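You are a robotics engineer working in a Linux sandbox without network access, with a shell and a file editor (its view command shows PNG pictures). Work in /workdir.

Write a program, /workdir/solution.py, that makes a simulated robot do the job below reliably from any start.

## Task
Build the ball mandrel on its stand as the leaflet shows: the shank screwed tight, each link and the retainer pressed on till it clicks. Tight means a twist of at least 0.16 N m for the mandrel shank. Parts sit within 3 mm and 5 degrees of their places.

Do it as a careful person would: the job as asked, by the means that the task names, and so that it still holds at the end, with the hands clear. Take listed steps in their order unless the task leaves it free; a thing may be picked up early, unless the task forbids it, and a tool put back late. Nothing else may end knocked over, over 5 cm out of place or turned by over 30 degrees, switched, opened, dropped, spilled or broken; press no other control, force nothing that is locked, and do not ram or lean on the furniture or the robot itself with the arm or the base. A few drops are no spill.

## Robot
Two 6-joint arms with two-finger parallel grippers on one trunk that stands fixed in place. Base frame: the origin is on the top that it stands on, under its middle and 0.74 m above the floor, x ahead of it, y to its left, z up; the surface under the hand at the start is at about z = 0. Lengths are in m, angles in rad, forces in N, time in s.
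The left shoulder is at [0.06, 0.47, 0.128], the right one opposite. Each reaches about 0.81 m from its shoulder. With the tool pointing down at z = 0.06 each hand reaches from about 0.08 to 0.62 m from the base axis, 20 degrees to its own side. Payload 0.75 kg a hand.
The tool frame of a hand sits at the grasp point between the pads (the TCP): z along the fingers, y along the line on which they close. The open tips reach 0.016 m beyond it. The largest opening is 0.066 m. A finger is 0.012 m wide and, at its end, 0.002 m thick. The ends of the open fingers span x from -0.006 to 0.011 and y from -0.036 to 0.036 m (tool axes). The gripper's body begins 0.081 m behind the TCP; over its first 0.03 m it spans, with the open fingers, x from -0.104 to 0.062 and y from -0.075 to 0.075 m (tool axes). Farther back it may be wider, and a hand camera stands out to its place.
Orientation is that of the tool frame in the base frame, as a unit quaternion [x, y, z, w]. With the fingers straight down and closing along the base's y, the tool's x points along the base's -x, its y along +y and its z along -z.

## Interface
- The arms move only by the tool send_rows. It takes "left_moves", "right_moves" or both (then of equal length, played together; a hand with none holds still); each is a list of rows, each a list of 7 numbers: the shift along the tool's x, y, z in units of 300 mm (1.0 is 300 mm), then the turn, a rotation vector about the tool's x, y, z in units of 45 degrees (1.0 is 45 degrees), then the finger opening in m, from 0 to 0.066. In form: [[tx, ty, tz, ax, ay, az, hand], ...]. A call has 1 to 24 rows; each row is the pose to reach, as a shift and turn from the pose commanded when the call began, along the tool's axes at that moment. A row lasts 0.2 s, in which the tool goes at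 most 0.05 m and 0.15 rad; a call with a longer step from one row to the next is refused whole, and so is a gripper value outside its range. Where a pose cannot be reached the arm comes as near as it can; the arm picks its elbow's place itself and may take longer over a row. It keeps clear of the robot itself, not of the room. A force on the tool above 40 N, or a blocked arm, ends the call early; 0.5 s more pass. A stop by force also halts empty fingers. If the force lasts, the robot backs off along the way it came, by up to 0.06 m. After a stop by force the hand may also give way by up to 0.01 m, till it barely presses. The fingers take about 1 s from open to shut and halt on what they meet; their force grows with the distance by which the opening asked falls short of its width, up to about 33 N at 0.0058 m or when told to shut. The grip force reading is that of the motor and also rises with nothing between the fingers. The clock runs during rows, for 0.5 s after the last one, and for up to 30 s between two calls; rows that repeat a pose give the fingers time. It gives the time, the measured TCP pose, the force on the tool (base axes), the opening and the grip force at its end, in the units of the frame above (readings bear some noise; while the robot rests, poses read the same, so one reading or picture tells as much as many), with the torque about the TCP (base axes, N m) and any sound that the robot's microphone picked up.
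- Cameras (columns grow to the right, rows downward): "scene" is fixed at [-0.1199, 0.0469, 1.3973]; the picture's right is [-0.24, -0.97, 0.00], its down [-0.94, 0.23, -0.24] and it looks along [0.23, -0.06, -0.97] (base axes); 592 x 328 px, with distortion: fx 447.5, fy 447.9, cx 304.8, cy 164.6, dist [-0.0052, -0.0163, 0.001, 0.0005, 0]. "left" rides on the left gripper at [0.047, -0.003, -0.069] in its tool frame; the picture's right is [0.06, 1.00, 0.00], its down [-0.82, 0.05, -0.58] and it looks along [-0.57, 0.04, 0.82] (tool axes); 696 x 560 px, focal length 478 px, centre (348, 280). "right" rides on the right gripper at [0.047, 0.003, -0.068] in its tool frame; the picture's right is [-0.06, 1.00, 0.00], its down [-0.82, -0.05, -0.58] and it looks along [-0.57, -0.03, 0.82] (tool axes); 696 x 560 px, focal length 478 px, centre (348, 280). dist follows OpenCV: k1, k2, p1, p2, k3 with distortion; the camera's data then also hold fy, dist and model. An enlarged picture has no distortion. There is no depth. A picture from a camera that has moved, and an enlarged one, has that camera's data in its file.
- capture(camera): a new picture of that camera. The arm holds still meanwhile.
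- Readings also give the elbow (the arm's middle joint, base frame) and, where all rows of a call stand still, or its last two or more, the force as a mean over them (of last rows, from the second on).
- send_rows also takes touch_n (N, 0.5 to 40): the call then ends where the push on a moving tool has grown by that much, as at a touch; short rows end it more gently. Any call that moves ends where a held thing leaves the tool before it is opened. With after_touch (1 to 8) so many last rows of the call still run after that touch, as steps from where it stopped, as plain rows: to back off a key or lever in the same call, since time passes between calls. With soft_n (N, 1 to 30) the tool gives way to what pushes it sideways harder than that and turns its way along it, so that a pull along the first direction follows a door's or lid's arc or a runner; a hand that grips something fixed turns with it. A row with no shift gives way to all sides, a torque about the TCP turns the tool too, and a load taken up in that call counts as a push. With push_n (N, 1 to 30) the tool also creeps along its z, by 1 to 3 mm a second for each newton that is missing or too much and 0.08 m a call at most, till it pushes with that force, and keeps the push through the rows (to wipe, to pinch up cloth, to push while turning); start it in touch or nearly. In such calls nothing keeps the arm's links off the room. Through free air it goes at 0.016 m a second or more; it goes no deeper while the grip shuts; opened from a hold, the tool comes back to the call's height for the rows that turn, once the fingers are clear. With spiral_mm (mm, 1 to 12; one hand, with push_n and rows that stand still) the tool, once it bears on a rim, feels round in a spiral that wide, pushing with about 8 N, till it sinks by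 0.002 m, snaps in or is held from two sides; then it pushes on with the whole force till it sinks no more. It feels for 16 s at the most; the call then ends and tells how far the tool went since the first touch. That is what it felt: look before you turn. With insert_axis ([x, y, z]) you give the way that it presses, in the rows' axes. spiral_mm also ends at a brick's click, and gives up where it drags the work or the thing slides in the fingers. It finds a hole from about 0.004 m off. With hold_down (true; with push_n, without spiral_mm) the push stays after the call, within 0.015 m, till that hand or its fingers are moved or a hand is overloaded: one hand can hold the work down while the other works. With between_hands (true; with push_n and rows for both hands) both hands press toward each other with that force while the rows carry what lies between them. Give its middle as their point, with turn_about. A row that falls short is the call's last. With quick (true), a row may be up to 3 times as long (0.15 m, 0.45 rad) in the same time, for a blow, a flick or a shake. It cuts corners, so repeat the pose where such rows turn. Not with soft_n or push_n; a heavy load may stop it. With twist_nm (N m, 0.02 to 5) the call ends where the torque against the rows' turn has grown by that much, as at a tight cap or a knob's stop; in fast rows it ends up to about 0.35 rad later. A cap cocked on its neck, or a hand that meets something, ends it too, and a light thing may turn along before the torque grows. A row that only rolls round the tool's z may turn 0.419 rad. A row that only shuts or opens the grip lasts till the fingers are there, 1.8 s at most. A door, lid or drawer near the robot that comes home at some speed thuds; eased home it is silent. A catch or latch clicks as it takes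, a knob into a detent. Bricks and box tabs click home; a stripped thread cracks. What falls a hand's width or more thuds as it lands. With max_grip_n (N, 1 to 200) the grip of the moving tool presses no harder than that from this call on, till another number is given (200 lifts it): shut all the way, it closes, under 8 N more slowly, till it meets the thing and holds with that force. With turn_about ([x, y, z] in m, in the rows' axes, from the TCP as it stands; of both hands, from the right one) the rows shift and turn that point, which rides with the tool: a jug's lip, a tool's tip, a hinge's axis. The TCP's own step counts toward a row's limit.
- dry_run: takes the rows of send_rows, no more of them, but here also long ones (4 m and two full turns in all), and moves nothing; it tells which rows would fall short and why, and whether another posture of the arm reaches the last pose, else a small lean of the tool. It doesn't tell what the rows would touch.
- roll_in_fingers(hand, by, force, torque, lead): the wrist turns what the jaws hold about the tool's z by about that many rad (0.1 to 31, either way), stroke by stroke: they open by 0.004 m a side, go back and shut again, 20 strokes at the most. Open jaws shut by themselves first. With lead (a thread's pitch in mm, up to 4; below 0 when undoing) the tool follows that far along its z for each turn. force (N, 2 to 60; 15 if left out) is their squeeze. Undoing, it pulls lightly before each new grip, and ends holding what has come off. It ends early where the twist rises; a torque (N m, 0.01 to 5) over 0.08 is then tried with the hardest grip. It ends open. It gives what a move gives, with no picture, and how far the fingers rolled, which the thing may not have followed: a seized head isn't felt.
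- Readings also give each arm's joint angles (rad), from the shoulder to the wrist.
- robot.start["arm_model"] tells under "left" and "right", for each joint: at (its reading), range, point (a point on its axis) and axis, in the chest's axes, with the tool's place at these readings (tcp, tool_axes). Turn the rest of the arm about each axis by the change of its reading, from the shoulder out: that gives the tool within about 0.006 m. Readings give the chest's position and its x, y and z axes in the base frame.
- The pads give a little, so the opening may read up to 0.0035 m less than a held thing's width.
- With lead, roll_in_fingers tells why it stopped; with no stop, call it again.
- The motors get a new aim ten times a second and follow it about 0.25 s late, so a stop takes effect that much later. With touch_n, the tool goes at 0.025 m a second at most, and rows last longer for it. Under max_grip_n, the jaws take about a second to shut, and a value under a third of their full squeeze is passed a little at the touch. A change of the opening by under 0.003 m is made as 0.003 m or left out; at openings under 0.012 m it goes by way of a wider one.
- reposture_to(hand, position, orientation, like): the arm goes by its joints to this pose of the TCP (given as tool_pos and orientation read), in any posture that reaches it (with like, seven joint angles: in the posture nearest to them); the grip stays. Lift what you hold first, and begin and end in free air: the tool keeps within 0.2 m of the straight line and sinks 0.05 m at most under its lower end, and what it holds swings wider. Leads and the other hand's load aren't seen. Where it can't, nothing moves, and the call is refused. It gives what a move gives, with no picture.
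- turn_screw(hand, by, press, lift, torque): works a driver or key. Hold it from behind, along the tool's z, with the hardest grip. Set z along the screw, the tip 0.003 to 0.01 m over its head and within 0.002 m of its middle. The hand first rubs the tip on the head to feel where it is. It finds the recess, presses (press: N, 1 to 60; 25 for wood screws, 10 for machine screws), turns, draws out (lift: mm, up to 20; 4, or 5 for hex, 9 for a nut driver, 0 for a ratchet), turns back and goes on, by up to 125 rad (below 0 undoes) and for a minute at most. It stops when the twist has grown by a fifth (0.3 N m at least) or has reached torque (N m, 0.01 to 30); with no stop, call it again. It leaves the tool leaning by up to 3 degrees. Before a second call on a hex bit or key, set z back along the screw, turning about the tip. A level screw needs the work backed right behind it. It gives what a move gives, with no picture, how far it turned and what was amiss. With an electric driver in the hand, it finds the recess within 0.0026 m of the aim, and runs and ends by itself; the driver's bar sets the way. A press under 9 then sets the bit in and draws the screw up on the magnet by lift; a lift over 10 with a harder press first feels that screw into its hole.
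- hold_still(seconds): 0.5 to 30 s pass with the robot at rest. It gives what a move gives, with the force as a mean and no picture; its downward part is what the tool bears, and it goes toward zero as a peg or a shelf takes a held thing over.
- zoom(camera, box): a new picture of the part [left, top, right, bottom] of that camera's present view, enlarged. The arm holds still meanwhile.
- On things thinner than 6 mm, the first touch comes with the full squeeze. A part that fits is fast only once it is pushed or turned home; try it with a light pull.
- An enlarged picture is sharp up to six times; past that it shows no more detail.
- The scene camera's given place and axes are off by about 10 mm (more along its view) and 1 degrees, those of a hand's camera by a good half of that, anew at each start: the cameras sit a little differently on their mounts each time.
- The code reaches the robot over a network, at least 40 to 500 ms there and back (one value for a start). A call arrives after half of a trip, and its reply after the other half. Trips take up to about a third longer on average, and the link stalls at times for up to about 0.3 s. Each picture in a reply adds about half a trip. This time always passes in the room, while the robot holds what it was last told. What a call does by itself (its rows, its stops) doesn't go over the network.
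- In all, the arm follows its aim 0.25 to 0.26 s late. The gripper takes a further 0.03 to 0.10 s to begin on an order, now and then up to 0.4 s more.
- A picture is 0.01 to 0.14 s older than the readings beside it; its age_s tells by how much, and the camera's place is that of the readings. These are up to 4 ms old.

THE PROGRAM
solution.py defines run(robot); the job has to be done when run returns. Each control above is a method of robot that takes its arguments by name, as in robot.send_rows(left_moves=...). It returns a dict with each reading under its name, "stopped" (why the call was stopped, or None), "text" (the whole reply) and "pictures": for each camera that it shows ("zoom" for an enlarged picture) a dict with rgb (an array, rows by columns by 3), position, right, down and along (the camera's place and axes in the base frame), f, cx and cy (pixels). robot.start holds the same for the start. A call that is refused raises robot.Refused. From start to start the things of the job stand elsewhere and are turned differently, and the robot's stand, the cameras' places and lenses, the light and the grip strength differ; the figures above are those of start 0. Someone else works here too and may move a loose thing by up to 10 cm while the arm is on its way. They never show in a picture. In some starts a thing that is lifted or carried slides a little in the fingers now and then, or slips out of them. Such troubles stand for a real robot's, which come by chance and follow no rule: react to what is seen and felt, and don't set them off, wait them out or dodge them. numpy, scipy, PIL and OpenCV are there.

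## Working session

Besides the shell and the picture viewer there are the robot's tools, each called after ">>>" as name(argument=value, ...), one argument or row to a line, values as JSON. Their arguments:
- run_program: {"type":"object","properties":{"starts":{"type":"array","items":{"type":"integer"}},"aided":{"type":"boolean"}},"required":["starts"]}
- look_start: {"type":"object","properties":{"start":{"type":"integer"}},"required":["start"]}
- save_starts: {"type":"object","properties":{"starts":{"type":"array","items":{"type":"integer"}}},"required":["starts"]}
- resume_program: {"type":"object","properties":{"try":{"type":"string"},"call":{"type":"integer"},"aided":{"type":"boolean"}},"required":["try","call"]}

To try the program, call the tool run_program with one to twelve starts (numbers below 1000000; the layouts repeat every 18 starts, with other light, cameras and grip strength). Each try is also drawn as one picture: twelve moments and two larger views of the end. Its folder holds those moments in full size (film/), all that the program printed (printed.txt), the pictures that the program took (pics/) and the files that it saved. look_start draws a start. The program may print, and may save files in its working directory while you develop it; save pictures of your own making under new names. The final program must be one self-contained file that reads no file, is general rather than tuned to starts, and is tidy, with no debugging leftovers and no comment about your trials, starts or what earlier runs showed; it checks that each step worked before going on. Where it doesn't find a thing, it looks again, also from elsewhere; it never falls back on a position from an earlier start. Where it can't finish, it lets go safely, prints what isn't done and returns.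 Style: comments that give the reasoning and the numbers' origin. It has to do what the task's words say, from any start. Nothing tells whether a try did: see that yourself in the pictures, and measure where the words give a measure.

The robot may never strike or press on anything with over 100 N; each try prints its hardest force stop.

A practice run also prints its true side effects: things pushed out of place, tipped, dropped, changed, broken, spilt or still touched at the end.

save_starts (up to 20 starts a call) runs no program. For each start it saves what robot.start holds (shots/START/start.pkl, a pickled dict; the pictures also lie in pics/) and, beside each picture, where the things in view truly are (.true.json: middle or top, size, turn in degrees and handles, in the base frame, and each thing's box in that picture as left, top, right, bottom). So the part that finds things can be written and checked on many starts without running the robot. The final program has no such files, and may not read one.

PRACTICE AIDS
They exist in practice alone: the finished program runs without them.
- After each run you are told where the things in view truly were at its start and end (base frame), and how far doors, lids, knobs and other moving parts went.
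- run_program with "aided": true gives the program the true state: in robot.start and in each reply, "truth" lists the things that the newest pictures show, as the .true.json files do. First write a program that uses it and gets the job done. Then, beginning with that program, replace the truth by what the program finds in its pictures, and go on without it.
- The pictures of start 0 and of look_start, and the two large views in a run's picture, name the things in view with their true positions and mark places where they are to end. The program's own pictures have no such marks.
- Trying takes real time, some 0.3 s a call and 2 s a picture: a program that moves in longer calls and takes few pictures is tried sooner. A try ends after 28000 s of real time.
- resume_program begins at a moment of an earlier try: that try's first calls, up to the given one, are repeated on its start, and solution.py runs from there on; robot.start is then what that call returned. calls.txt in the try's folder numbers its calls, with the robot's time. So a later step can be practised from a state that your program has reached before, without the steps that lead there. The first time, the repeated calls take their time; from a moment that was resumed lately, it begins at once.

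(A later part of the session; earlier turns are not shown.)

```bash
cd /workdir; ls; wc -l src/*.py dev/*.py; cat src/a_geom.py src/b_shapes.py
```

```text
__pycache__
dev
pics
runs
shots
solution.py
src
start0
tmp
   97 src/a_geom.py
  194 src/b_shapes.py
  179 src/c_vision.py
   66 src/d_chain.py
  199 src/e_arm.py
  139 src/f_room.py
   40 src/g_find.py
   27 dev/an1.py
   27 dev/an2.py
   14 dev/an3.py
   17 dev/an4.py
   17 dev/an4b.py
   14 dev/an5.py
   18 dev/an6.py
   39 dev/base0.py
   23 dev/collect.py
    8 dev/data.py
   32 dev/exp1.py
  187 dev/exp2.py
   18 dev/exp3.py
   18 dev/fit2.py
   64 dev/fitfing.py
   43 dev/fitlink.py
   46 dev/fitstand.py
   54 dev/harness.py
   22 dev/kin0.py
   26 dev/lib.py
   12 dev/mont.py
    6 dev/off.py
   13 dev/run2.py
   12 dev/run3.py
   21 dev/run4.py
    6 dev/snaps.py
   12 dev/t1.py
   10 dev/t2.py
   70 dev/vis0.py
 1790 total
from itertools import islice

import cv2
import numpy as np
from scipy.optimize import least_squares
from scipy.spatial import ConvexHull
from scipy.spatial.distance import cdist
from scipy.spatial.transform import Rotation

MM = 1e-3
DEG = np.pi / 180
X, Y, UP = np.eye(3)


class Trouble(Exception):
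    """A step did not work out; the message says what was seen or felt."""


# ---------------------------------------------------------------- poses (4 x 4 matrices)

def unit(v):
    v = np.asarray(v, float)
    return v / np.maximum(np.linalg.norm(v, axis=-1, keepdims=True), 1e-12)


def norm(v):
    return float(np.linalg.norm(v))


def rot(vector):
    return Rotation.from_rotvec(vector).as_matrix()


def rotvec(matrix):
    return Rotation.from_matrix(matrix[:3, :3]).as_rotvec()


def frame(place=(0, 0, 0), axes=np.eye(3)):
    pose = np.eye(4)
    pose[:3, :3], pose[:3, 3] = axes, place
    return pose


def inv(pose):
    return frame(-pose[:3, :3].T @ pose[:3, 3], pose[:3, :3].T)


def put(pose, points):
    return np.asarray(points, float) @ pose[:3, :3].T + pose[:3, 3]


def put_balls(pose, balls):
    return np.c_[put(pose, balls[:, :3]), balls[:, 3]]


def shifted(pose, by):
    return frame(by) @ pose


def turned(pose, by, about):
    return frame(about - rot(by) @ about, rot(by)) @ pose


def swing(a, b):
    """The shortest turn that takes direction a to direction b."""
    axis = np.cross(a, b)
    if norm(axis) < 1e-9 and np.dot(a, b) < 0:
        return np.pi * unit(np.cross(a, [0.3, 0.9, 0.1]))
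    return unit(axis) * np.arctan2(norm(axis), np.dot(a, b))


def gap(goal, pose):
    """Shift and turn (base axes) that lead from pose to goal."""
    return np.r_[goal[:3, 3] - pose[:3, 3], rotvec(goal @ inv(pose))]


def moved(pose, step):
    return frame(pose[:3, 3] + step[:3], rot(step[3:]) @ pose[:3, :3])


def heading(angle):
    return np.array([np.cos(angle), np.sin(angle), 0.0])


def bearing(v):
    return float(np.arctan2(v[1], v[0]))


def wrap(angle):
    return (angle + np.pi) % (2 * np.pi) - np.pi


def tool_axes(yaw, pitch):
    """Fingers down, then pitched toward the heading yaw; the hand camera trails behind them."""
    return rot(yaw * UP) @ rot(-pitch * Y) @ np.diag([-1.0, 1.0, -1.0])


# ---------------------------------------------------------------- shapes
# A shape gives the edges that an eye sees of it, and tells which points it hides.

class Lathe:
    """A turned body. Its profile lists (radius, height) in mm, from the bottom round the
    outside to the top; a third entry marks a corner that shows no line (smooth shading)."""

    CELL = 0.1 * MM

    def __init__(self, profile):
        self.r, self.z = np.array([p[:2] for p in profile], float).T * MM
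        self.sharp = np.array([len(p) == 2 for p in profile])
        self.radius, self.height = self.r.max(), self.z.max()
        self.middle = np.array([0, 0, (self.z.min() + self.height) / 2])
        corners = np.round(np.c_[self.r, self.z - self.z.min()] / self.CELL).astype(np.int32) + [0, 2]
        corners[corners[:, 0] == 0, 0] = -3
        solid = np.zeros(corners.max(0)[::-1] + 3, np.uint8)
        # Shrunk by a cell, so that a point on the surface does not hide itself.
        self.solid = cv2.erode(cv2.fillPoly(solid, [corners], 1), np.ones((3, 3), np.uint8)) > 0
        # Its bulk as a row of balls (x, y, z, radius) along the axis.
        rows = np.linspace(0, len(solid), 2 * int(self.height / 0.012 + 1) + 1).astype(int)[1::2]
        self.balls = np.array([[0, 0, self.z.min() + row * self.CELL,
                                np.flatnonzero(self.solid[row]).max() * self.CELL + MM] for row in rows])

    def edges(self, eye, spacing):
        r, z = self.r, self.z
        dr, dz = np.diff(r), np.diff(z)
        away, height = np.hypot(eye[0], eye[1]), eye[2]
        points, tangents = [], []
        for k in np.flatnonzero(r > 0):
            count = max(8, int(2 * np.pi * r[k] / spacing))
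            phi = (np.arange(count) + 0.5) * 2 * np.pi / count
            before, after = (dz[j] * (away * np.cos(phi) - r[j]) > dr[j] * (height - z[j])
                             for j in (max(k - 1, 0), min(k, len(dr) - 1)))
            phi = phi[(before | after) if self.sharp[k] else (before ^ after)]
            points.append(np.c_[r[k] * np.cos(phi), r[k] * np.sin(phi), z[k] + 0 * phi])
            tangents.append(np.c_[-np.sin(phi), np.cos(phi), 0 * phi])
        for k in np.flatnonzero(dz > 0):
            # Outline of a cone: where its surface turns away from the eye.
            cos = (r[k] - dr[k] * (z[k] - height) / dz[k]) / max(away, 1e-9)
            count = int(np.hypot(dr[k], dz[k]) / spacing + 0.5)
            if abs(cos) < 1 and count:
                t = (np.arange(count)[:, None] + 0.5) / count
                for side in (-1, 1):
                    out = np.array([cos, side * np.sqrt(1 - cos * cos), 0])
                    points.append((r[k] + t * dr[k]) * out + (z[k] + t * dz[k]) * UP)
                    tangents.append(np.tile(unit(dr[k] * out + dz[k] * UP), (count, 1)))
        spin = rot(bearing(eye) * UP).T
        points, tangents = np.vstack(points) @ spin, np.vstack(tangents) @ spin
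        seen = ~self.hides(eye, points)
        return points[seen], tangents[seen]

    def hides(self, eye, points):
        way = unit(eye - points)
        # Fine steps off the point itself, even ones through the body's bounding ball.
        reach = np.hypot(self.radius, self.height - self.middle[2])
        through = ((self.middle - points) * way).sum(1)[:, None] + np.linspace(-reach, reach, 30)
        steps = np.c_[np.tile(np.geomspace(0.4, 6, 8) * MM, (len(points), 1)), through]
        steps = np.clip(steps, 0.4 * MM, np.linalg.norm(eye - points, axis=1)[:, None])
        on_ray = points[:, None] + steps[..., None] * way[:, None]
        rows = np.round((on_ray[..., 2] - self.z.min()) / self.CELL).astype(int) + 2
        cols = np.round(np.hypot(on_ray[..., 0], on_ray[..., 1]) / self.CELL).astype(int)
        last_row, last_col = np.array(self.solid.shape) - 1
        return self.solid[np.clip(rows, 0, last_row), np.minimum(cols, last_col)].any(1)


def along_lines(corners, spacing):
    """Points and tangents along an open line through the corners."""
    points, tangents = [], []
    for a, b in zip(corners[:-1], corners[1:]):
        count = max(1, int(norm(b - a) / spacing + 0.5))
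        points.append(a + (np.arange(count)[:, None] + 0.5) / count * (b - a))
        tangents.append(np.tile(unit(b - a), (count, 1)))
    return np.vstack(points), np.vstack(tangents)


class Lines:
    """Edges that are seen from every side."""

    def __init__(self, *lines):
        self.lines = lines

    def edges(self, eye, spacing):
        return tuple(map(np.vstack, zip(*(along_lines(line, spacing) for line in self.lines))))

    def hides(self, eye, points):
        return np.zeros(len(points), bool)


class Block:
    """A convex body that only hides."""

    def __init__(self, corners):
        self.planes = ConvexHull(corners).equations

    def edges(self, eye, spacing):
        return np.zeros((0, 3)), np.zeros((0, 3))

    def hides(self, eye, points):
        start = points @ self.planes[:, :3].T + self.planes[:, 3]
        rate = (eye - points) @ self.planes[:, :3].T
        cross = -start / np.where(abs(rate) < 1e-12, 1e-12, rate)
        enter = np.where(rate < 0, cross, 0).max(1)
        leave = np.where(rate >= 0, cross, 1).min(1)
        return np.maximum(enter, 0) < np.minimum(leave, 1)


class Plate(Lines):
    """The stand's plate, 80 x 120 x 12 mm. Its rounded rims show no crisp line, so only the
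    outline counts: 1 mm over the foot of the sides that face the eye, 1 mm under the top of the others."""

    def __init__(self):
        super().__init__(np.array([[-40, -60, 1], [40, -60, 1], [40, 60, 1], [-40, 60, 1], [-40, -60, 1]]) * MM)

    def edges(self, eye, spacing):
        points, tangents = super().edges(eye, 2 * spacing)
        faces_eye = ((eye - points) * np.cross(tangents, UP)).sum(1) > 0
        points[~faces_eye, 2] = 11.2 * MM
        return points, tangents


class Group:
    """Shapes at fixed poses in one frame, which hide each other."""

    def __init__(self, members):
        self.members = list(members)

    def edges(self, eye, spacing):
        found = []
        for shape, pose in self.members:
            points, tangents = shape.edges(put(inv(pose), eye), spacing)
            points, tangents = put(pose, points), tangents @ pose[:3, :3].T
            seen = ~Group(m for m in self.members if m[1] is not pose).hides(eye, points)
            found.append((points[seen], tangents[seen]))
        return tuple(map(np.vstack, zip(*found)))

    def hides(self, eye, points):
        hidden = np.zeros(len(points), bool)
        for shape, pose in self.members if len(points) else ():
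            back = inv(pose)
            hidden |= shape.hides(put(back, eye), put(back, points))
        return hidden


# The parts' profiles, measured from close pictures of them.
SOFT = "smooth"


def pin(foot, ball):
    """The 16 mm shaft that takes a ball, and the ball end (of that radius) on top of it."""
    return [(8, foot), (8, foot + 16.8), (6.8, foot + 18), (0.72 * ball, foot + 18),
            (0.72 * ball, foot + 20, SOFT), (ball, foot + 22.5, SOFT), (ball, foot + 25, SOFT),
            (0.6 * ball, foot + 28), (0, foot + 28)]


def link(socket, ball):
    return Lathe([(0, 11), (socket, 11, SOFT), (socket, 1.2), (socket + 1.1, 0), (11.1, 0), (12, 0.9),
                  (12, 13.1), (11.1, 14)] + pin(14, ball))


SHAPES = {
    "shank": Lathe([(0, 18), (6.3, 18, SOFT), (6.3, 1.1), (7.4, 0), (18, 0), (19, 1), (19, 59), (18, 60)]
                   + pin(60, 5.5)),
    "steel link": link(6.0, 5.0),
    "black link": link(5.3, 4.0),
    "ball": Lathe([(8.2, 16, SOFT), (8.2, 1), (9.2, 0), (16.7, 0), (18.1, 4.1, SOFT), (18.65, 8.5, SOFT),
                   (18.1, 12.9, SOFT), (16.7, 17), (9.2, 17), (8.2, 16)]),
    "retainer": Lathe([(0, 11), (4.3, 11, SOFT), (4.3, 1), (5.3, 0), (12, 0), (12, 12.5, SOFT), (10.5, 16),
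                       (6, 17.5, SOFT), (0, 18)]),
}
POST_TOP, STUD_TOP = 40 * MM, 56 * MM
THREAD = [(6 if k % 2 else 4.9, 40 + 0.96 * k, SOFT) for k in range(14)]
POST = Lathe([(0, 12), (20, 12), (20, 20), (13, 22), (13, 40)] + THREAD + [(4.9, 53.5), (4.9, 56), (0, 56)])
HEXAGON = np.array([heading(k * np.pi / 3) for k in range(7)]) * 7.1 * MM
BOLTS = Lines(*(HEXAGON + np.array([x, y, 16]) * MM for x in (-27, 27) for y in (-47, 47)))
STAND = Group([(Plate(), frame()), (BOLTS, frame()), (POST, frame())])

# The leaflet is an A3 page that leans back on a strut; its y axis points to the back. Whatever
# stands behind it is out of sight, so its bulk takes in a good stretch there.
PAGE = np.array([[-210, -97, 0], [210, -97, 0], [210, 42, 265], [-210, 42, 265]]) * MM
LEAFLET_BULK = np.vstack([PAGE, PAGE * [1, 0, 1] + 0.35 * Y])

# One finger in tool axes (mm; y from half the opening): its outline as the hand camera sees
# it, and the corners of its bulk.
FINGER_OUTLINE = np.array([[13.5, 12.2, -8.3], [8.5, 1.5, 16.2], [8.7, -0.1, 15.9], [-1.2, -0.1, 15.9],
                           [-17.1, 4.9, -22.5]]) * MM
FINGER_BULK = np.array([[9, -0.3, 16.5], [9, 1.9, 16.5], [-1.6, -0.3, 16.5], [-1.6, 1.9, 16.5],
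                        [24, 5, -55], [23, 32, -55], [-31, 8, -55], [-28, 32, -55]]) * MM


def both_fingers(corners, opening):
    return [(corners + opening / 2 * Y) * [1, side, 1] for side in (-1, 1)]
```

```bash
cd /workdir; cat src/c_vision.py src/d_chain.py
```

```text
# ---------------------------------------------------------------- fitting shapes to pictures

class View:
    """A picture with its camera's pose (columns: right, down, along) and what blocks its sight."""

    def __init__(self, picture, pose=None):
        self.rgb, self.f = picture["rgb"], picture["f"]
        self.centre = np.array([picture["cx"], picture["cy"]]) - 0.5
        if "dist" in picture:
            plain = np.array([[self.f, 0, self.centre[0]], [0, self.f, self.centre[1]], [0, 0, 1]])
            lens = plain.copy()
            lens[1, 1] = picture.get("fy", self.f)
            self.rgb = cv2.undistort(self.rgb, lens, np.array(picture["dist"], float), None, plain)
        self.pose = camera_pose(picture) if pose is None else pose
        self.size = np.array(self.rgb.shape[1::-1])
        self.smooth = cv2.GaussianBlur(self.rgb.astype(np.float32), (0, 0), 0.8)
        self.blockers = []
        self.maps = {}

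    @property
    def eye(self):
        return self.pose[:3, 3]

    def depth(self, points):
        return (points - self.eye) @ self.pose[:3, 2]

    def project(self, points):
        local = (points - self.eye) @ self.pose[:3, :3]
        return self.centre + self.f * local[..., :2] / np.maximum(local[..., 2:], 1e-3)

    def ray(self, pixels):
        flat = (np.asarray(pixels, float) - self.centre) / self.f
        return np.concatenate([flat, np.ones_like(flat[..., :1])], -1) @ self.pose[:3, :3].T

    def on_level(self, pixels, height):
        ray = self.ray(pixels)
        return self.eye + ray * (height - self.eye[2]) / np.minimum(ray[..., 2:], -1e-3)

    def inside(self, pixels, margin=3):
        return ((pixels > margin) & (pixels < self.size - 1 - margin)).all(-1)

    def clear(self, points):
        return ~Group(self.blockers).hides(self.eye, points)

    def colours(self, pixels):
        pixels = np.asarray(pixels, np.float32)
        flat = pixels.reshape(-1, 1, 2) if pixels.ndim < 3 else pixels
        found = cv2.remap(self.smooth, flat, None, cv2.INTER_LINEAR, borderMode=cv2.BORDER_REPLICATE)
        return found.reshape(pixels.shape[:-1] + (3,))

    def edge_maps(self, shrink):
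        """For eight directions, how clearly an edge faces that way (0 to 1), at 1 / shrink size."""
        if shrink not in self.maps:
            small = cv2.resize(self.smooth, None, fx=1 / shrink, fy=1 / shrink, interpolation=cv2.INTER_AREA)
            dx, dy = (cv2.Sobel(small, cv2.CV_32F, k, 1 - k) / 8 for k in (1, 0))
            xx, yy, xy = (dx * dx).sum(2), (dy * dy).sum(2), (dx * dy).sum(2)
            power = (xx + yy) / (cv2.blur(small.mean(2), (7, 7)) + 25) ** 2
            strength, double = power / (power + 0.07 ** 2), np.arctan2(2 * xy, xx - yy)
            maps = np.array([strength * np.maximum(np.cos(double - k * np.pi / 4), 0) ** 2 for k in range(8)])
            # Less the mean over all directions, so that mere clutter scores nothing.
            self.maps[shrink] = np.array([cv2.GaussianBlur(m, (0, 0), 0.8) for m in maps - maps.mean(0)],
                                         np.float32)
        return self.maps[shrink]


def camera_pose(picture):
    axes = np.array([picture[k] for k in ("right", "down", "along")], float).T
    return frame(picture["position"], Rotation.from_matrix(axes).as_matrix())


def outline(view, shape, pose, spacing, everything=False):
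    """A shape's edge points in sight: places, pixels and the edges' normals in the picture."""
    points, tangents = shape.edges(put(inv(pose), view.eye), spacing)
    points, tangents = put(pose, points), tangents @ pose[:3, :3].T
    pixels = view.project(points)
    along = unit(view.project(points + 0.1 * MM * tangents) - pixels)
    keep = view.depth(points) > 0.02
    if not everything:
        keep &= view.inside(pixels) & view.clear(points)
    return points[keep], pixels[keep], along[keep, ::-1] * [1, -1]


def search(view, shape, poses, pivot, reach, grain):
    """Slides each of the poses across the picture by up to reach (m), in steps of about grain (m).
    Gives (score, pose) for each, best first; the pivot (shape axes) keeps its depth."""
    found = []
    shrink = max(1, int(round(grain * view.f / view.depth(put(poses[0], pivot)))))
    maps = view.edge_maps(shrink)
    for pose in poses:
        middle = put(pose, pivot)
        depth = view.depth(middle)
        _, pixels, normals = outline(view, shape, pose, 1.5 * grain, everything=reach > 15 * MM)
        span = int(reach * view.f / max(depth, 0.02) / shrink) + 1
        total = np.zeros((2 * span + 1, 2 * span + 1), np.float32)
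        faces = np.round(np.arctan2(normals[:, 1], normals[:, 0]) / (np.pi / 8)).astype(int) % 8
        for (u, v), k in zip(np.round((pixels + 0.5) / shrink - 0.5).astype(int) - span, faces):
            top, left = max(-v, 0), max(-u, 0)
            patch = maps[k, v + top:max(v + 2 * span + 1, 0), u + left:max(u + 2 * span + 1, 0)]
            total[top:top + patch.shape[0], left:left + patch.shape[1]] += patch
        v, u = np.unravel_index(total.argmax(), total.shape)
        by = view.pose[:3, :2] @ np.array([u - span, v - span]) * shrink * depth / view.f
        # The part is turned with the ray that leads to it, so that it looks the same there.
        new = turned(shifted(pose, by), swing(middle - view.eye, middle + by - view.eye), middle + by)
        found.append((total[v, u] / max(len(pixels), 10), new))
    return sorted(found, key=lambda item: -item[0])


def nearest_edges(view, pixels, normals, width):
    """How far along each normal (px) the picture's nearest clear edge lies, and how clear it is."""
    steps = np.arange(-2.5 * width - 1.5, 2.5 * width + 1.6, 0.5)
    line = pixels[:, None] + steps[:, None] * normals[:, None]
    side = (normals[:, ::-1] * [1, -1])[:, None]
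    strips = np.array([view.colours(line + k * side) for k in (-3, -1.5, 0, 1.5, 3)])
    colours = strips.mean(0)
    # Contrast relative to the brightness there, less what runs across the edge's direction.
    level = colours.mean((1, 2))[:, None] + 25
    slope = np.linalg.norm(np.gradient(colours, 0.5, axis=1), axis=2) / level
    aslant = np.linalg.norm(strips[3] - strips[1], axis=2) / 3 / level
    clarity = np.clip((slope - aslant - 0.015) / 0.05, 0, 1)
    peak = (slope[:, 1:-1] >= slope[:, :-2]) & (slope[:, 1:-1] > slope[:, 2:])
    merit = peak * (clarity * np.minimum(slope, 0.2) ** 0.5)[:, 1:-1] * np.exp(-0.5 * (steps[1:-1] / width) ** 2)
    rows, best = np.arange(len(pixels)), merit.argmax(1) + 1
    before, at, after = (slope[rows, best + k] for k in (-1, 0, 1))
    fine = np.clip(0.5 * (before - after) / np.minimum(before - 2 * at + after, -1e-9), -0.5, 0.5)
    return steps[best] + 0.5 * fine, clarity[rows, best] * (merit.max(1) > 0)


class Fit:
    """A fitted pose. score is the share of edges found; weight is the inverse covariance, from the
    picture alone, of a shift and a turn about the point pivot (base frame)."""

    def __init__(self, pose, score, pivot, weight):
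        self.pose, self.score, self.pivot, self.weight = pose, score, pivot, weight


def refine(view, shape, pose, pivot, prior, spread, spacing, widths=(5, 4, 3, 2, 1.5, 1.2, 1, 1)):
    """Pulls a pose onto the picture's edges. spread is the doubt about the prior pose: six
    deviations (base axes) of the pivot's place and of the turn."""
    belief = np.diag(1 / np.asarray(spread, float) ** 2)
    score, weight = 0.0, np.zeros((6, 6))
    for width in widths:
        points, pixels, normals = outline(view, shape, pose, spacing)
        if len(points) < 12:
            return Fit(pose, 0.0, put(pose, pivot), np.zeros((6, 6)))
        offsets, clarity = nearest_edges(view, pixels, normals, width)
        middle = put(pose, pivot)
        plane = np.c_[normals * view.f, -((pixels - view.centre) * normals).sum(1)]
        pull = plane @ view.pose[:3, :3].T / view.depth(points)[:, None]
        slopes = np.c_[pull, np.cross(points - middle, pull)]
        back = np.r_[put(prior, pivot) - middle, rotvec(prior @ inv(pose))]
        step = np.zeros(6)
        for _ in range(4):
            # Neighbouring points share their errors: together they count as 60 of half a pixel.
            trust = clarity / (1 + ((offsets - slopes @ step) / (0.7 * width)) ** 2)
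            trust *= min(1, 60 / len(points)) / (0.5 * width) ** 2
            weight = slopes.T @ (slopes * trust[:, None])
            step = np.linalg.solve(weight + belief, slopes.T @ (trust * offsets) + belief @ back)
        pose = shifted(turned(pose, step[3:], middle), step[:3])
        score = float(np.mean(clarity * (abs(offsets - slopes @ step) < 1.2)))
    return Fit(pose, score, put(pose, pivot), weight)


def locate(view, shape, guesses, pivot, reach, spread, tries=2):
    """The best fit of a shape within reach (m, across the picture) of any of the guessed poses."""
    grain = max(0.6 * MM, 2.5 * view.depth(put(guesses[0], pivot)) / view.f)
    found = search(view, shape, guesses, pivot, reach, grain)
    return max((refine(view, shape, pose, pivot, pose, spread, 1.2 * grain) for _, pose in found[:tries]),
               key=lambda fit: fit.score)


def doubt(place, turn):
    return np.r_[np.broadcast_to(place, 3) * MM, np.broadcast_to(turn, 3) * DEG]


def at_depths(view, pose, pivot, steps):
    """The pose moved along its line of sight by each of the steps (mm)."""
    return [shifted(pose, unit(put(pose, pivot) - view.eye) * step * MM) for step in steps]


# ---------------------------------------------------------------- an arm's kinematics

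class Chain:
    """The six joints that move, from robot.start["arm_model"], as they lie at zero readings:
    waist, shoulder and elbow place the wrist, where the axes of the last three meet."""

    MOVING = [0, 1, 3, 4, 5, 6]

    def __init__(self, model, chest):
        self.range = np.array(model["range"])[self.MOVING]
        axes, points, back = [], [], chest
        for j in self.MOVING:
            axes.append(np.round(back[:3, :3] @ model["axis"][j]))
            points.append(put(back, model["point"][j]))
            back = turned(back, -model["at"][j] * axes[-1], points[-1])
        self.axes, self.points = np.array(axes), np.array(points)
        self.tool = frame(put(back, model["tcp"]))
        self.shoulder, elbow, self.wrist = self.points[[1, 2, 4]]
        self.upper, self.lean = norm(elbow - self.shoulder), np.arctan2(*(elbow - self.shoulder)[[0, 2]])
        self.fore, self.hand = norm(self.wrist - elbow), norm(self.tool[:3, 3] - self.wrist)

    def links(self, joints):
        """For each joint, how all beyond it has moved from the zero posture."""
        poses, pose = [], np.eye(4)
        for angle, axis, point in zip(joints, self.axes, self.points):
            turn = cv2.Rodrigues(angle * axis)[0]
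            pose = pose @ frame(point - turn @ point, turn)
            poses.append(pose)
        return poses

    def forward(self, joints):
        return self.links(joints)[-1] @ self.tool

    def jacobian(self, joints, point=(0, 0, 0)):
        """How a point (tool axes) shifts and the tool turns with each joint."""
        links = self.links(joints)
        tcp = put(links[-1] @ self.tool, point)
        axes = np.array([link[:3, :3] @ axis for link, axis in zip(links, self.axes)])
        points = np.array([put(link, point) for link, point in zip(links, self.points)])
        return np.c_[np.cross(axes, tcp - points), axes].T

    def inverse(self, pose, near=None):
        """Joints for a tool pose, elbow up; of the wrist's two ways the one nearer to near.
        None where the arm is too short."""
        wrist = pose[:3, 3] - self.hand * pose[:3, 2] - self.shoulder
        span = norm(wrist)
        cos = (span ** 2 - self.upper ** 2 - self.fore ** 2) / (2 * self.upper * self.fore)
        if abs(cos) >= 1:
            return None
        bend = np.arccos(cos)
        waist = bearing(wrist)
        shoulder = (np.arctan2(np.hypot(*wrist[:2]), wrist[2]) - self.lean
                    - np.arctan2(self.fore * np.sin(bend), self.upper + self.fore * cos))
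        elbow = bend + self.lean
        rest = (cv2.Rodrigues(waist * UP)[0] @ cv2.Rodrigues((shoulder + elbow) * Y)[0]).T @ pose[:3, :3]
        roll, tilt = np.arctan2(rest[1, 2], rest[0, 2]), np.arccos(np.clip(rest[2, 2], -1, 1))
        spin = np.arctan2(rest[2, 1], -rest[2, 0])
        ways = np.array([[waist, shoulder, elbow, roll, tilt, spin],
                         [waist, shoulder, elbow, wrap(roll + np.pi), -tilt, wrap(spin + np.pi)]]) * self.axes.sum(1)
        return ways[0] if near is None else min(ways, key=lambda way: abs(way - near)[3:].sum())

    def room(self, joints):
        """How far (rad) the joints are from their limits."""
        return float(np.minimum(joints - self.range[:, 0], self.range[:, 1] - joints).min())
```

```bash
cd /workdir; cat src/e_arm.py src/f_room.py src/g_find.py
```

```text
# ---------------------------------------------------------------- one arm with its camera

OPEN = 0.066
ROW_SHIFT, ROW_TURN, ROWS = 0.3, np.pi / 4, 24
# The hand's bulk as balls (x, y, z, radius in mm, tool axes): rail, camera, the housing
# opposite it, motor and wrist; and one finger (y from half the opening).
HAND_BALLS = np.array([[0, y, -88, 24] for y in (-58, -29, 0, 29, 58)]
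                      + [[53, 0, -79, 14], [-88, -13, -112, 22], [-88, 13, -112, 22], [-58, 0, -125, 22],
                         [-5, 0, -122, 35], [0, 0, -160, 35], [0, 0, -200, 42]]) * MM
FINGER_BALLS = np.array([[3.5, 0, 10, 5], [2.5, 3, -1, 8], [1, 7, -16, 13], [-1, 13, -35, 20],
                         [-3, 17, -56, 26]]) * MM


class Arm:
    """Poses are true ones: the readings corrected by the joints' zero errors. Only aim, the
    pose last commanded, is kept in the robot's own terms."""

    def __init__(self, robot, name):
        self.robot, self.name = robot, name
        self.side = 1 if name == "left" else -1
        start = robot.start
        self.chain = Chain(start["arm_model"][name], frame(start["chest position"]))
        self.errors = np.zeros(6)
        self.take_readings(start)
        self.aim = self.reading
        self.grip = min(self.opening, OPEN)
        self.lens = start["pictures"][name]
        # The camera's place on the hand as the robot's description gives it.
        self.mount = self.stated_mount = camera_pose({
            "position": [0.0471, -0.003 * self.side, -0.0683], "right": [0.0606 * self.side, 0.9982, 0],
            "down": [-0.8169, 0.0494 * self.side, -0.5746], "along": [-0.5736, 0.035 * self.side, 0.8184]})
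        self.held = None
        self.cut_short = False
        self.stuck = 0

    def take_readings(self, reply):
        self.reading = frame(reply[self.name + "_tool_pos"],
                             Rotation.from_quat(reply[self.name + "_orientation"]).as_matrix())
        self.read_joints = np.array(reply[self.name + "_joint angles"])[Chain.MOVING]
        self.opening = reply[self.name + "_gripper_width"]
        self.force = np.array(reply.get(self.name + "_mean force", reply[self.name + "_ft_force"]))

    def corrected(self, reading, read_joints, errors):
        return self.chain.forward(read_joints + errors) @ inv(self.chain.forward(read_joints)) @ reading

    @property
    def pose(self):
        return self.corrected(self.reading, self.read_joints, self.errors)

    @property
    def joints(self):
        return self.read_joints + self.errors

    def as_read(self, joints):
        return self.chain.forward(joints - self.errors)

    def solve(self, pose, margin=0.1):
        """Joints for a pose, if the arm works well there: off its limits, not quite stretched,
        and with the wrist bent, since a straight wrist has to whirl for small corrections."""
        joints = self.chain.inverse(pose)
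        if joints is None or self.chain.room(joints - self.errors) < margin:
            return None
        return joints if joints[4] > 0.2 + margin and joints[2] > self.chain.lean + 0.2 + margin else None

    def balls(self, joints, opening=None, load=None):
        """The arm's bulk as balls (x, y, z, radius), with a load's (in tool axes) if given."""
        opening = self.opening if opening is None else opening
        links = self.chain.links(joints)
        tool = links[-1] @ self.chain.tool
        local = np.vstack([(FINGER_BALLS + [0, opening / 2, 0, 0]) * [1, side, 1, 1] for side in (-1, 1)]
                          + [HAND_BALLS] + ([] if load is None else [load]))
        elbow, wrist = put(links[1], self.chain.points[2]), put(links[2], self.chain.wrist)
        limbs = np.vstack([np.linspace(elbow, wrist, 7)[:-1], np.linspace(elbow, self.chain.shoulder, 6)[1:3]])
        return np.vstack([put_balls(tool, local), np.c_[limbs, np.full(len(limbs), 0.04)]])

    def rows(self, aims):
        steps = [inv(self.aim) @ aim for aim in aims]
        return {self.name + "_moves": [[*map(float, step[:3, 3] / ROW_SHIFT), *map(float, rotvec(step) / ROW_TURN),
                                        float(self.grip)] for step in steps]}

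    def send(self, aims, **options):
        """Runs through the aims; gives the last reply. After a stop or a shortfall the robot's aim
        is about where the tool stands, and the rest is left out."""
        self.stuck = 0
        for first in range(0, len(aims), ROWS):
            batch = aims[first:first + ROWS]
            reply = self.robot.send_rows(**self.rows(batch), **options)
            self.take_readings(reply)
            self.cut_short = bool(reply["stopped"]) or "out of reach" in reply["text"]
            if self.cut_short or {"push_n", "soft_n"} & set(options):
                self.aim = self.reading
                break
            self.aim = batch[-1]
        return reply

    def step(self, by, pace=0.03, rest=1, **options):
        """Moves the aim by a shift and turn (base axes), in a straight line."""
        count = int(max(norm(by[:3]) / pace, norm(by[3:]) / 0.12)) + 1
        aims = [moved(self.aim, by * (k + 1) / count) for k in range(count)]
        return self.send(aims + aims[-1:] * rest, **options)

    def miss(self, goal):
        """Shift and turn that are lacking for a pose. With a part in hand, its mouth is what counts."""
        mouth = np.eye(4) if self.held is None else frame(self.held.pose[:3, 3])
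        return gap(goal @ mouth, self.pose @ mouth)

    def nudge(self, goal, slack=0.0, pace=0.01, **options):
        """Leads the aim on by what each joint lacks for the goal. Shoulder and elbow have much friction
        and move in jerks: they are left alone for small errors (slack: m of height), which the
        other joints make up for. The shoulder gets a larger lead while it doesn't follow."""
        before = self.chain.inverse(self.reading, self.read_joints)
        wanted = self.chain.inverse(goal, self.joints)
        if wanted is None or before is None:
            raise Trouble("the %s arm is too short for a move" % self.name)
        lack = wanted - self.chain.inverse(self.pose, self.joints)
        used = abs(lack) >= [0, slack / 0.5, 0.01, 0, 0, 0]
        if not used.all():
            mouth = np.zeros(3) if self.held is None else self.held.pose[:3, 3]
            slopes = self.chain.jacobian(wanted, mouth) / doubt((0.3, 0.3, 0.5 + slack / MM), (0.7, 0.7, 1.5))[:, None]
            lack[used], lack[~used] = np.linalg.lstsq(slopes[:, used], slopes @ lack, rcond=0.02)[0], 0
        lead = lack - 0.25 * np.clip(lack, -0.02, 0.02)
        if self.stuck * lack[1] > 0:
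            lead[1] += np.clip(lack[1], -0.006, 0.006)
        aimed = self.chain.inverse(self.aim, before)
        reply = self.step(gap(self.chain.forward(aimed + lead), self.chain.forward(aimed)), pace, **options)
        gone = self.read_joints[1] - before[1]
        self.stuck = np.sign(lack[1]) if gone * np.sign(lack[1]) < 0.3 * abs(lack[1]) else 0
        return reply

    def settle(self, goal, level=1.0, height=1.5, tries=12, pace=0.01):
        """Creeps up on a pose till it is within so many mm of it, sideways and in height."""
        for attempt in range(tries + 1):
            miss = self.miss(goal)
            if norm(miss[:2]) < level * MM and abs(miss[2]) < height * MM and norm(miss[3:5]) < 1.2 * DEG:
                return True
            if attempt < tries:
                self.nudge(goal, 0.7 * height * MM, pace)
                if self.cut_short:
                    break
        return False

    def travel(self, path):
        """Follows straight lines in the joints through the postures of a path."""
        aims, last = [], self.joints
        for joints in path:
            fine = [self.as_read(last + t * (joints - last)) for t in np.linspace(0, 1, 61)[1:]]
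            for pose, following in zip(fine, fine[1:] + [None]):
                ahead = np.ones(6) if following is None else gap(following, aims[-1] if aims else self.aim)
                if norm(ahead[:3]) > 0.04 or norm(ahead[3:]) > 0.135:
                    aims.append(pose)
            # The arm trails its aim and would cut the corner without a pause there.
            aims.append(aims[-1])
            last = joints
        self.send(aims)
        return not self.cut_short

    def allows(self, path):
        """Whether the robot would follow a path: it keeps its own distance from its body."""
        stops = [self.joints] + list(path)
        count = ROWS // len(path)
        aims = [self.as_read(a + (b - a) * (k + 1) / count) for a, b in zip(stops, stops[1:]) for k in range(count)]
        try:
            return "fall short" not in self.robot.dry_run(**self.rows(aims))["text"]
        except self.robot.Refused:
            return True

    def fingers(self, opening, **options):
        self.grip = min(opening, OPEN)
        return self.send([self.aim] * 2, **options)

    def look(self, at=None, zoom=1):
        """A picture from the hand's camera, enlarged round the point at if asked."""
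        if zoom == 1:
            picture = self.robot.capture(camera=self.name)["pictures"][self.name]
        else:
            size = np.array(self.lens["rgb"].shape[1::-1])
            local = put(inv(self.pose @ self.mount), at)
            middle = np.array([self.lens["cx"], self.lens["cy"]]) + self.lens["f"] * local[:2] / local[2]
            corner = np.clip(middle - size / zoom / 2, 0, size - size / zoom)
            box = [int(v) for v in (*corner, *(corner + size / zoom))]
            picture = self.robot.zoom(camera=self.name, box=box)["pictures"]["zoom"]
        # The arm creeps on for a while after a move; the picture tells where it has got to.
        self.reading = camera_pose(picture) @ inv(self.stated_mount)
        view = View(picture, self.pose @ self.mount)
        view.blockers = [(Block(corners), self.pose) for corners in both_fingers(FINGER_BULK, self.opening)]
        return view

    def find_mount(self, picture):
        """Where the camera sits on the hand, from the open fingers' outline in its picture."""
        view = View(picture, self.stated_mount)
        shape, tips = Lines(*both_fingers(FINGER_OUTLINE, self.opening)), np.array([4, 0, 16]) * MM
        found = search(view, shape, at_depths(view, frame(), tips, range(-24, 25, 2)), tips, 15 * MM, 0.6 * MM)
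        fit = max((refine(view, shape, pose, tips, frame(), doubt(8, 0.4), MM) for _, pose in found[:3]),
                  key=lambda fit: fit.score)
        if fit.score > 0.8:
            self.mount = inv(fit.pose) @ self.stated_mount
        return fit.score > 0.8


# ---------------------------------------------------------------- what stands where

class Part:
    """One of the mandrel's parts. Its frame has the origin in the bottom face and z up its axis."""

    def __init__(self, kind, pose):
        self.kind, self.shape, self.pose = kind, SHAPES[kind], pose

    @property
    def middle(self):
        return put(self.pose, self.shape.middle)

    @property
    def tilt(self):
        return float(np.arccos(np.clip(self.pose[2, 2], -1, 1)))

    @property
    def balls(self):
        return put_balls(self.pose, self.shape.balls)


def resting(shape, middle, yaw, tilt):
    """The pose of a shape on the table with its middle over a point, its axis tilted toward yaw."""
    axes = rot(yaw * UP) @ rot(tilt * Y)
    place = np.array([middle[0], middle[1], 0]) - axes @ shape.middle
    place[2] = (shape.r * np.sin(tilt) - shape.z * np.cos(tilt)).max()
    return frame(place, axes)


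class Room:
    """The things that the arms have to keep off, and ways between them."""

    # The robot's own column and the arms' pedestals, as balls.
    BODY = np.array([[0, 0, 0, 0.05]] + [[0, 0, z, 0.026] for z in np.arange(0.04, 0.6, 0.02)]
                    + [[0.06, y, z, 0.065] for y in (-0.47, 0.47) for z in (0.02, 0.07, 0.12)])
    PLATE = np.array([[x, y, z] for x in (-40, 40) for y in (-60, 60) for z in (0, 17)]) * MM
    # On the way the arms pass over anything that may lie about unseen: the shank is 38 mm thick.
    LITTER, MARGIN = 0.038, 0.02

    def __init__(self, arms):
        self.arms = arms
        self.stand = self.leaflet = None
        self.stack, self.loose = [], []
        self.dice = np.random.default_rng(0)

    def gauge(self, arm, but=()):
        """A function that tells how far each of some balls is from the nearest thing (the table aside)."""
        round_things = [self.BODY] + [other.balls(other.joints) for other in self.arms if other is not arm]
        round_things += [part.balls for part in self.stack + self.loose if part not in but]
        blocks = []
        if self.stand is not None:
            round_things.append(put_balls(self.stand, POST.balls))
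            blocks.append(Block(put(self.stand, self.PLATE)))
        if self.leaflet is not None:
            blocks.append(Block(put(self.leaflet, LEAFLET_BULK)))
        things = np.vstack(round_things)

        def distances(balls):
            gaps = [(cdist(balls[:, :3], things[:, :3]) - things[:, 3]).min(1)]
            gaps += [(balls[:, :3] @ block.planes[:, :3].T + block.planes[:, 3]).max(1) for block in blocks]
            return np.min(gaps, 0) - balls[:, 3]
        return distances

    def routes(self, arm, goal):
        """Paths (lists of postures) from where an arm stands to a posture, simple ones first."""
        distances, load = self.gauge(arm), None if arm.held is None else arm.held.balls

        def slack(joints):
            balls = arm.balls(joints, load=load)
            return np.minimum(distances(balls), balls[:, 2] - balls[:, 3] - self.LITTER) - self.MARGIN

        start = arm.joints
        ends = [(end, np.minimum(slack(end), 0).min()) for end in (start, goal)]

        def free(a, b):
            for joints in np.linspace(a, b, int(abs(b - a).max() / 0.04) + 2):
                # Near its ends a path may be as close to things as the ends themselves are.
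                allowed = min(min(0, tight + 0.03 * max(norm(joints - end) - 0.3, 0)) for end, tight in ends)
                if slack(joints).min() < allowed - MM:
                    return False
            return True

        def raised(joints, by):
            return joints - by * np.eye(6)[1]

        def ideas():
            yield []
            for by in (0.15, 0.35, 0.6):
                yield [raised(start, by)]
                yield [raised(goal, by)]
                yield [raised(start, by), raised(goal, by)]
            for count in range(150):
                via = raised(start + self.dice.random(6) * (goal - start), 0.3) + self.dice.normal(0, 0.3, 6)
                yield [via] if count % 2 else [raised(start, 0.2), via, raised(goal, 0.2)]

        for vias in ideas():
            stops = [start] + vias + [goal]
            if (all(arm.chain.room(via) > 0.1 and via[4] > 0.25 and via[2] > 0.4 for via in vias)
                    and all(free(a, b) for a, b in zip(stops, stops[1:]))):
                yield stops[1:]

    def go(self, arm, goal, then=()):
        """Takes an arm to a posture from which the robot also lets it go on to those of then."""
        for path in islice(self.routes(arm, goal), 4):
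            if arm.allows(path + list(then)):
                return arm.travel(path)
        return False


class Survey:
    """The joints' zero errors put the hands some millimetres and degrees off their readings.
    Pictures of the stand from several postures give these errors, and the stand's pose with them."""

    def __init__(self, room):
        self.room, self.sights = room, []

    def add(self, arm, stand):
        self.sights.append((arm, arm.reading, arm.read_joints, inv(arm.pose) @ stand))
        arms = self.room.arms
        # The wrist's joints may be degrees off, those that carry the arm less.
        spread = np.tile([2, 1, 1, 3, 3, 3], 2) * DEG

        def stand_pose(x):
            return frame([x[0], x[1], 0], rot(x[2] * UP))

        def misfit(x):
            errors = dict(zip(arms, x[3:].reshape(2, 6)))
            gaps = [gap(by.corrected(reading, joints, errors[by]) @ seen, stand_pose(x)) / doubt(0.5, 0.2)
                    for by, reading, joints, seen in self.sights]
            return np.r_[np.ravel(gaps), x[3:] / spread]

        first = np.r_[stand[:2, 3], bearing(stand[:3, 0]), np.ravel([each.errors for each in arms])]
        x = least_squares(misfit, first, loss="soft_l1", f_scale=2, x_scale=0.01).x
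        self.room.stand = stand_pose(x)
        for each, errors in zip(arms, x[3:].reshape(2, 6)):
            each.errors = errors
        return misfit(x)


# ---------------------------------------------------------------- searching a picture

def find_leaflet(view):
    """The leaflet's pose, or None: a bright, printed rectangle of known size and slope."""
    light = np.log(view.smooth.min(2) + 10)
    size = int(0.05 * view.f / max(view.eye[2], 0.5)) | 1
    paper = cv2.morphologyEx(light, cv2.MORPH_CLOSE, np.ones((size, size), np.uint8))
    ink = cv2.blur(np.clip(paper - light - 0.12, 0, 0.3), (size, size))
    paper -= np.median(paper)

    def on_page(across, up):
        return PAGE[0] + np.outer(across, PAGE[1] - PAGE[0]) + np.outer(up, PAGE[3] - PAGE[0])

    # Samples 15 mm inside and outside the rim, and all over the page.
    steps, ones = np.linspace(0.08, 0.92, 8), np.ones(8)
    inner, outer = (on_page(np.r_[steps, steps, ones * by / 420, 1 - ones * by / 420],
                            np.r_[ones * by / 297, 1 - ones * by / 297, steps, steps]) for by in (15, -15))
    middle = on_page(*np.mgrid[0.1:0.9:6j, 0.12:0.8:4j].reshape(2, -1))
    places = np.c_[np.mgrid[-0.8:0.9:0.015, -0.7:0.7:0.015].reshape(2, -1).T, np.zeros(114 * 94)]
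    places = places[(np.linalg.norm(places, axis=1) < 0.85) & view.inside(view.project(places), -60)]
    found = []
    for yaw in np.arange(0, 360, 5) * DEG:
        turn = rot(yaw * UP)
        spots = places[unit((places - view.eye) * [1, 1, 0]) @ turn[:, 1] > -0.1]

        def sample(picture, points):
            pixels = view.project(spots[:, None] + points @ turn.T).astype(np.float32)
            return cv2.remap(picture, pixels, None, cv2.INTER_LINEAR, borderValue=np.nan)

        if len(spots):
            rim = np.nan_to_num(np.clip(sample(paper, inner) - sample(paper, outer), -0.1, 0.1) / 0.1, nan=0.2)
            printed = np.minimum(np.clip(sample(ink, middle) / 0.03, 0, 1), 1 + sample(paper, middle) / 0.15)
            spilt = np.clip(sample(ink, outer) / 0.06, 0, 1)
            merit = rim.mean(1) + np.nan_to_num(printed.clip(-1, 1), nan=0.4).mean(1) - 0.3 * np.nan_to_num(spilt).mean(1)
            found.append((merit.max(), frame(spots[merit.argmax()], turn)))
    rim = Lines(PAGE[[0, 1, 2, 3, 0]])
    fits = [(merit, refine(view, rim, pose, PAGE[:2].mean(0), pose, doubt((20, 20, 3), (0.5, 0.5, 5)), 0.008))
            for merit, pose in sorted(found, key=lambda item: -item[0])[:3]]
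    merit, fit = max(fits, key=lambda item: item[0] + item[1].score)
    return merit, fit
```

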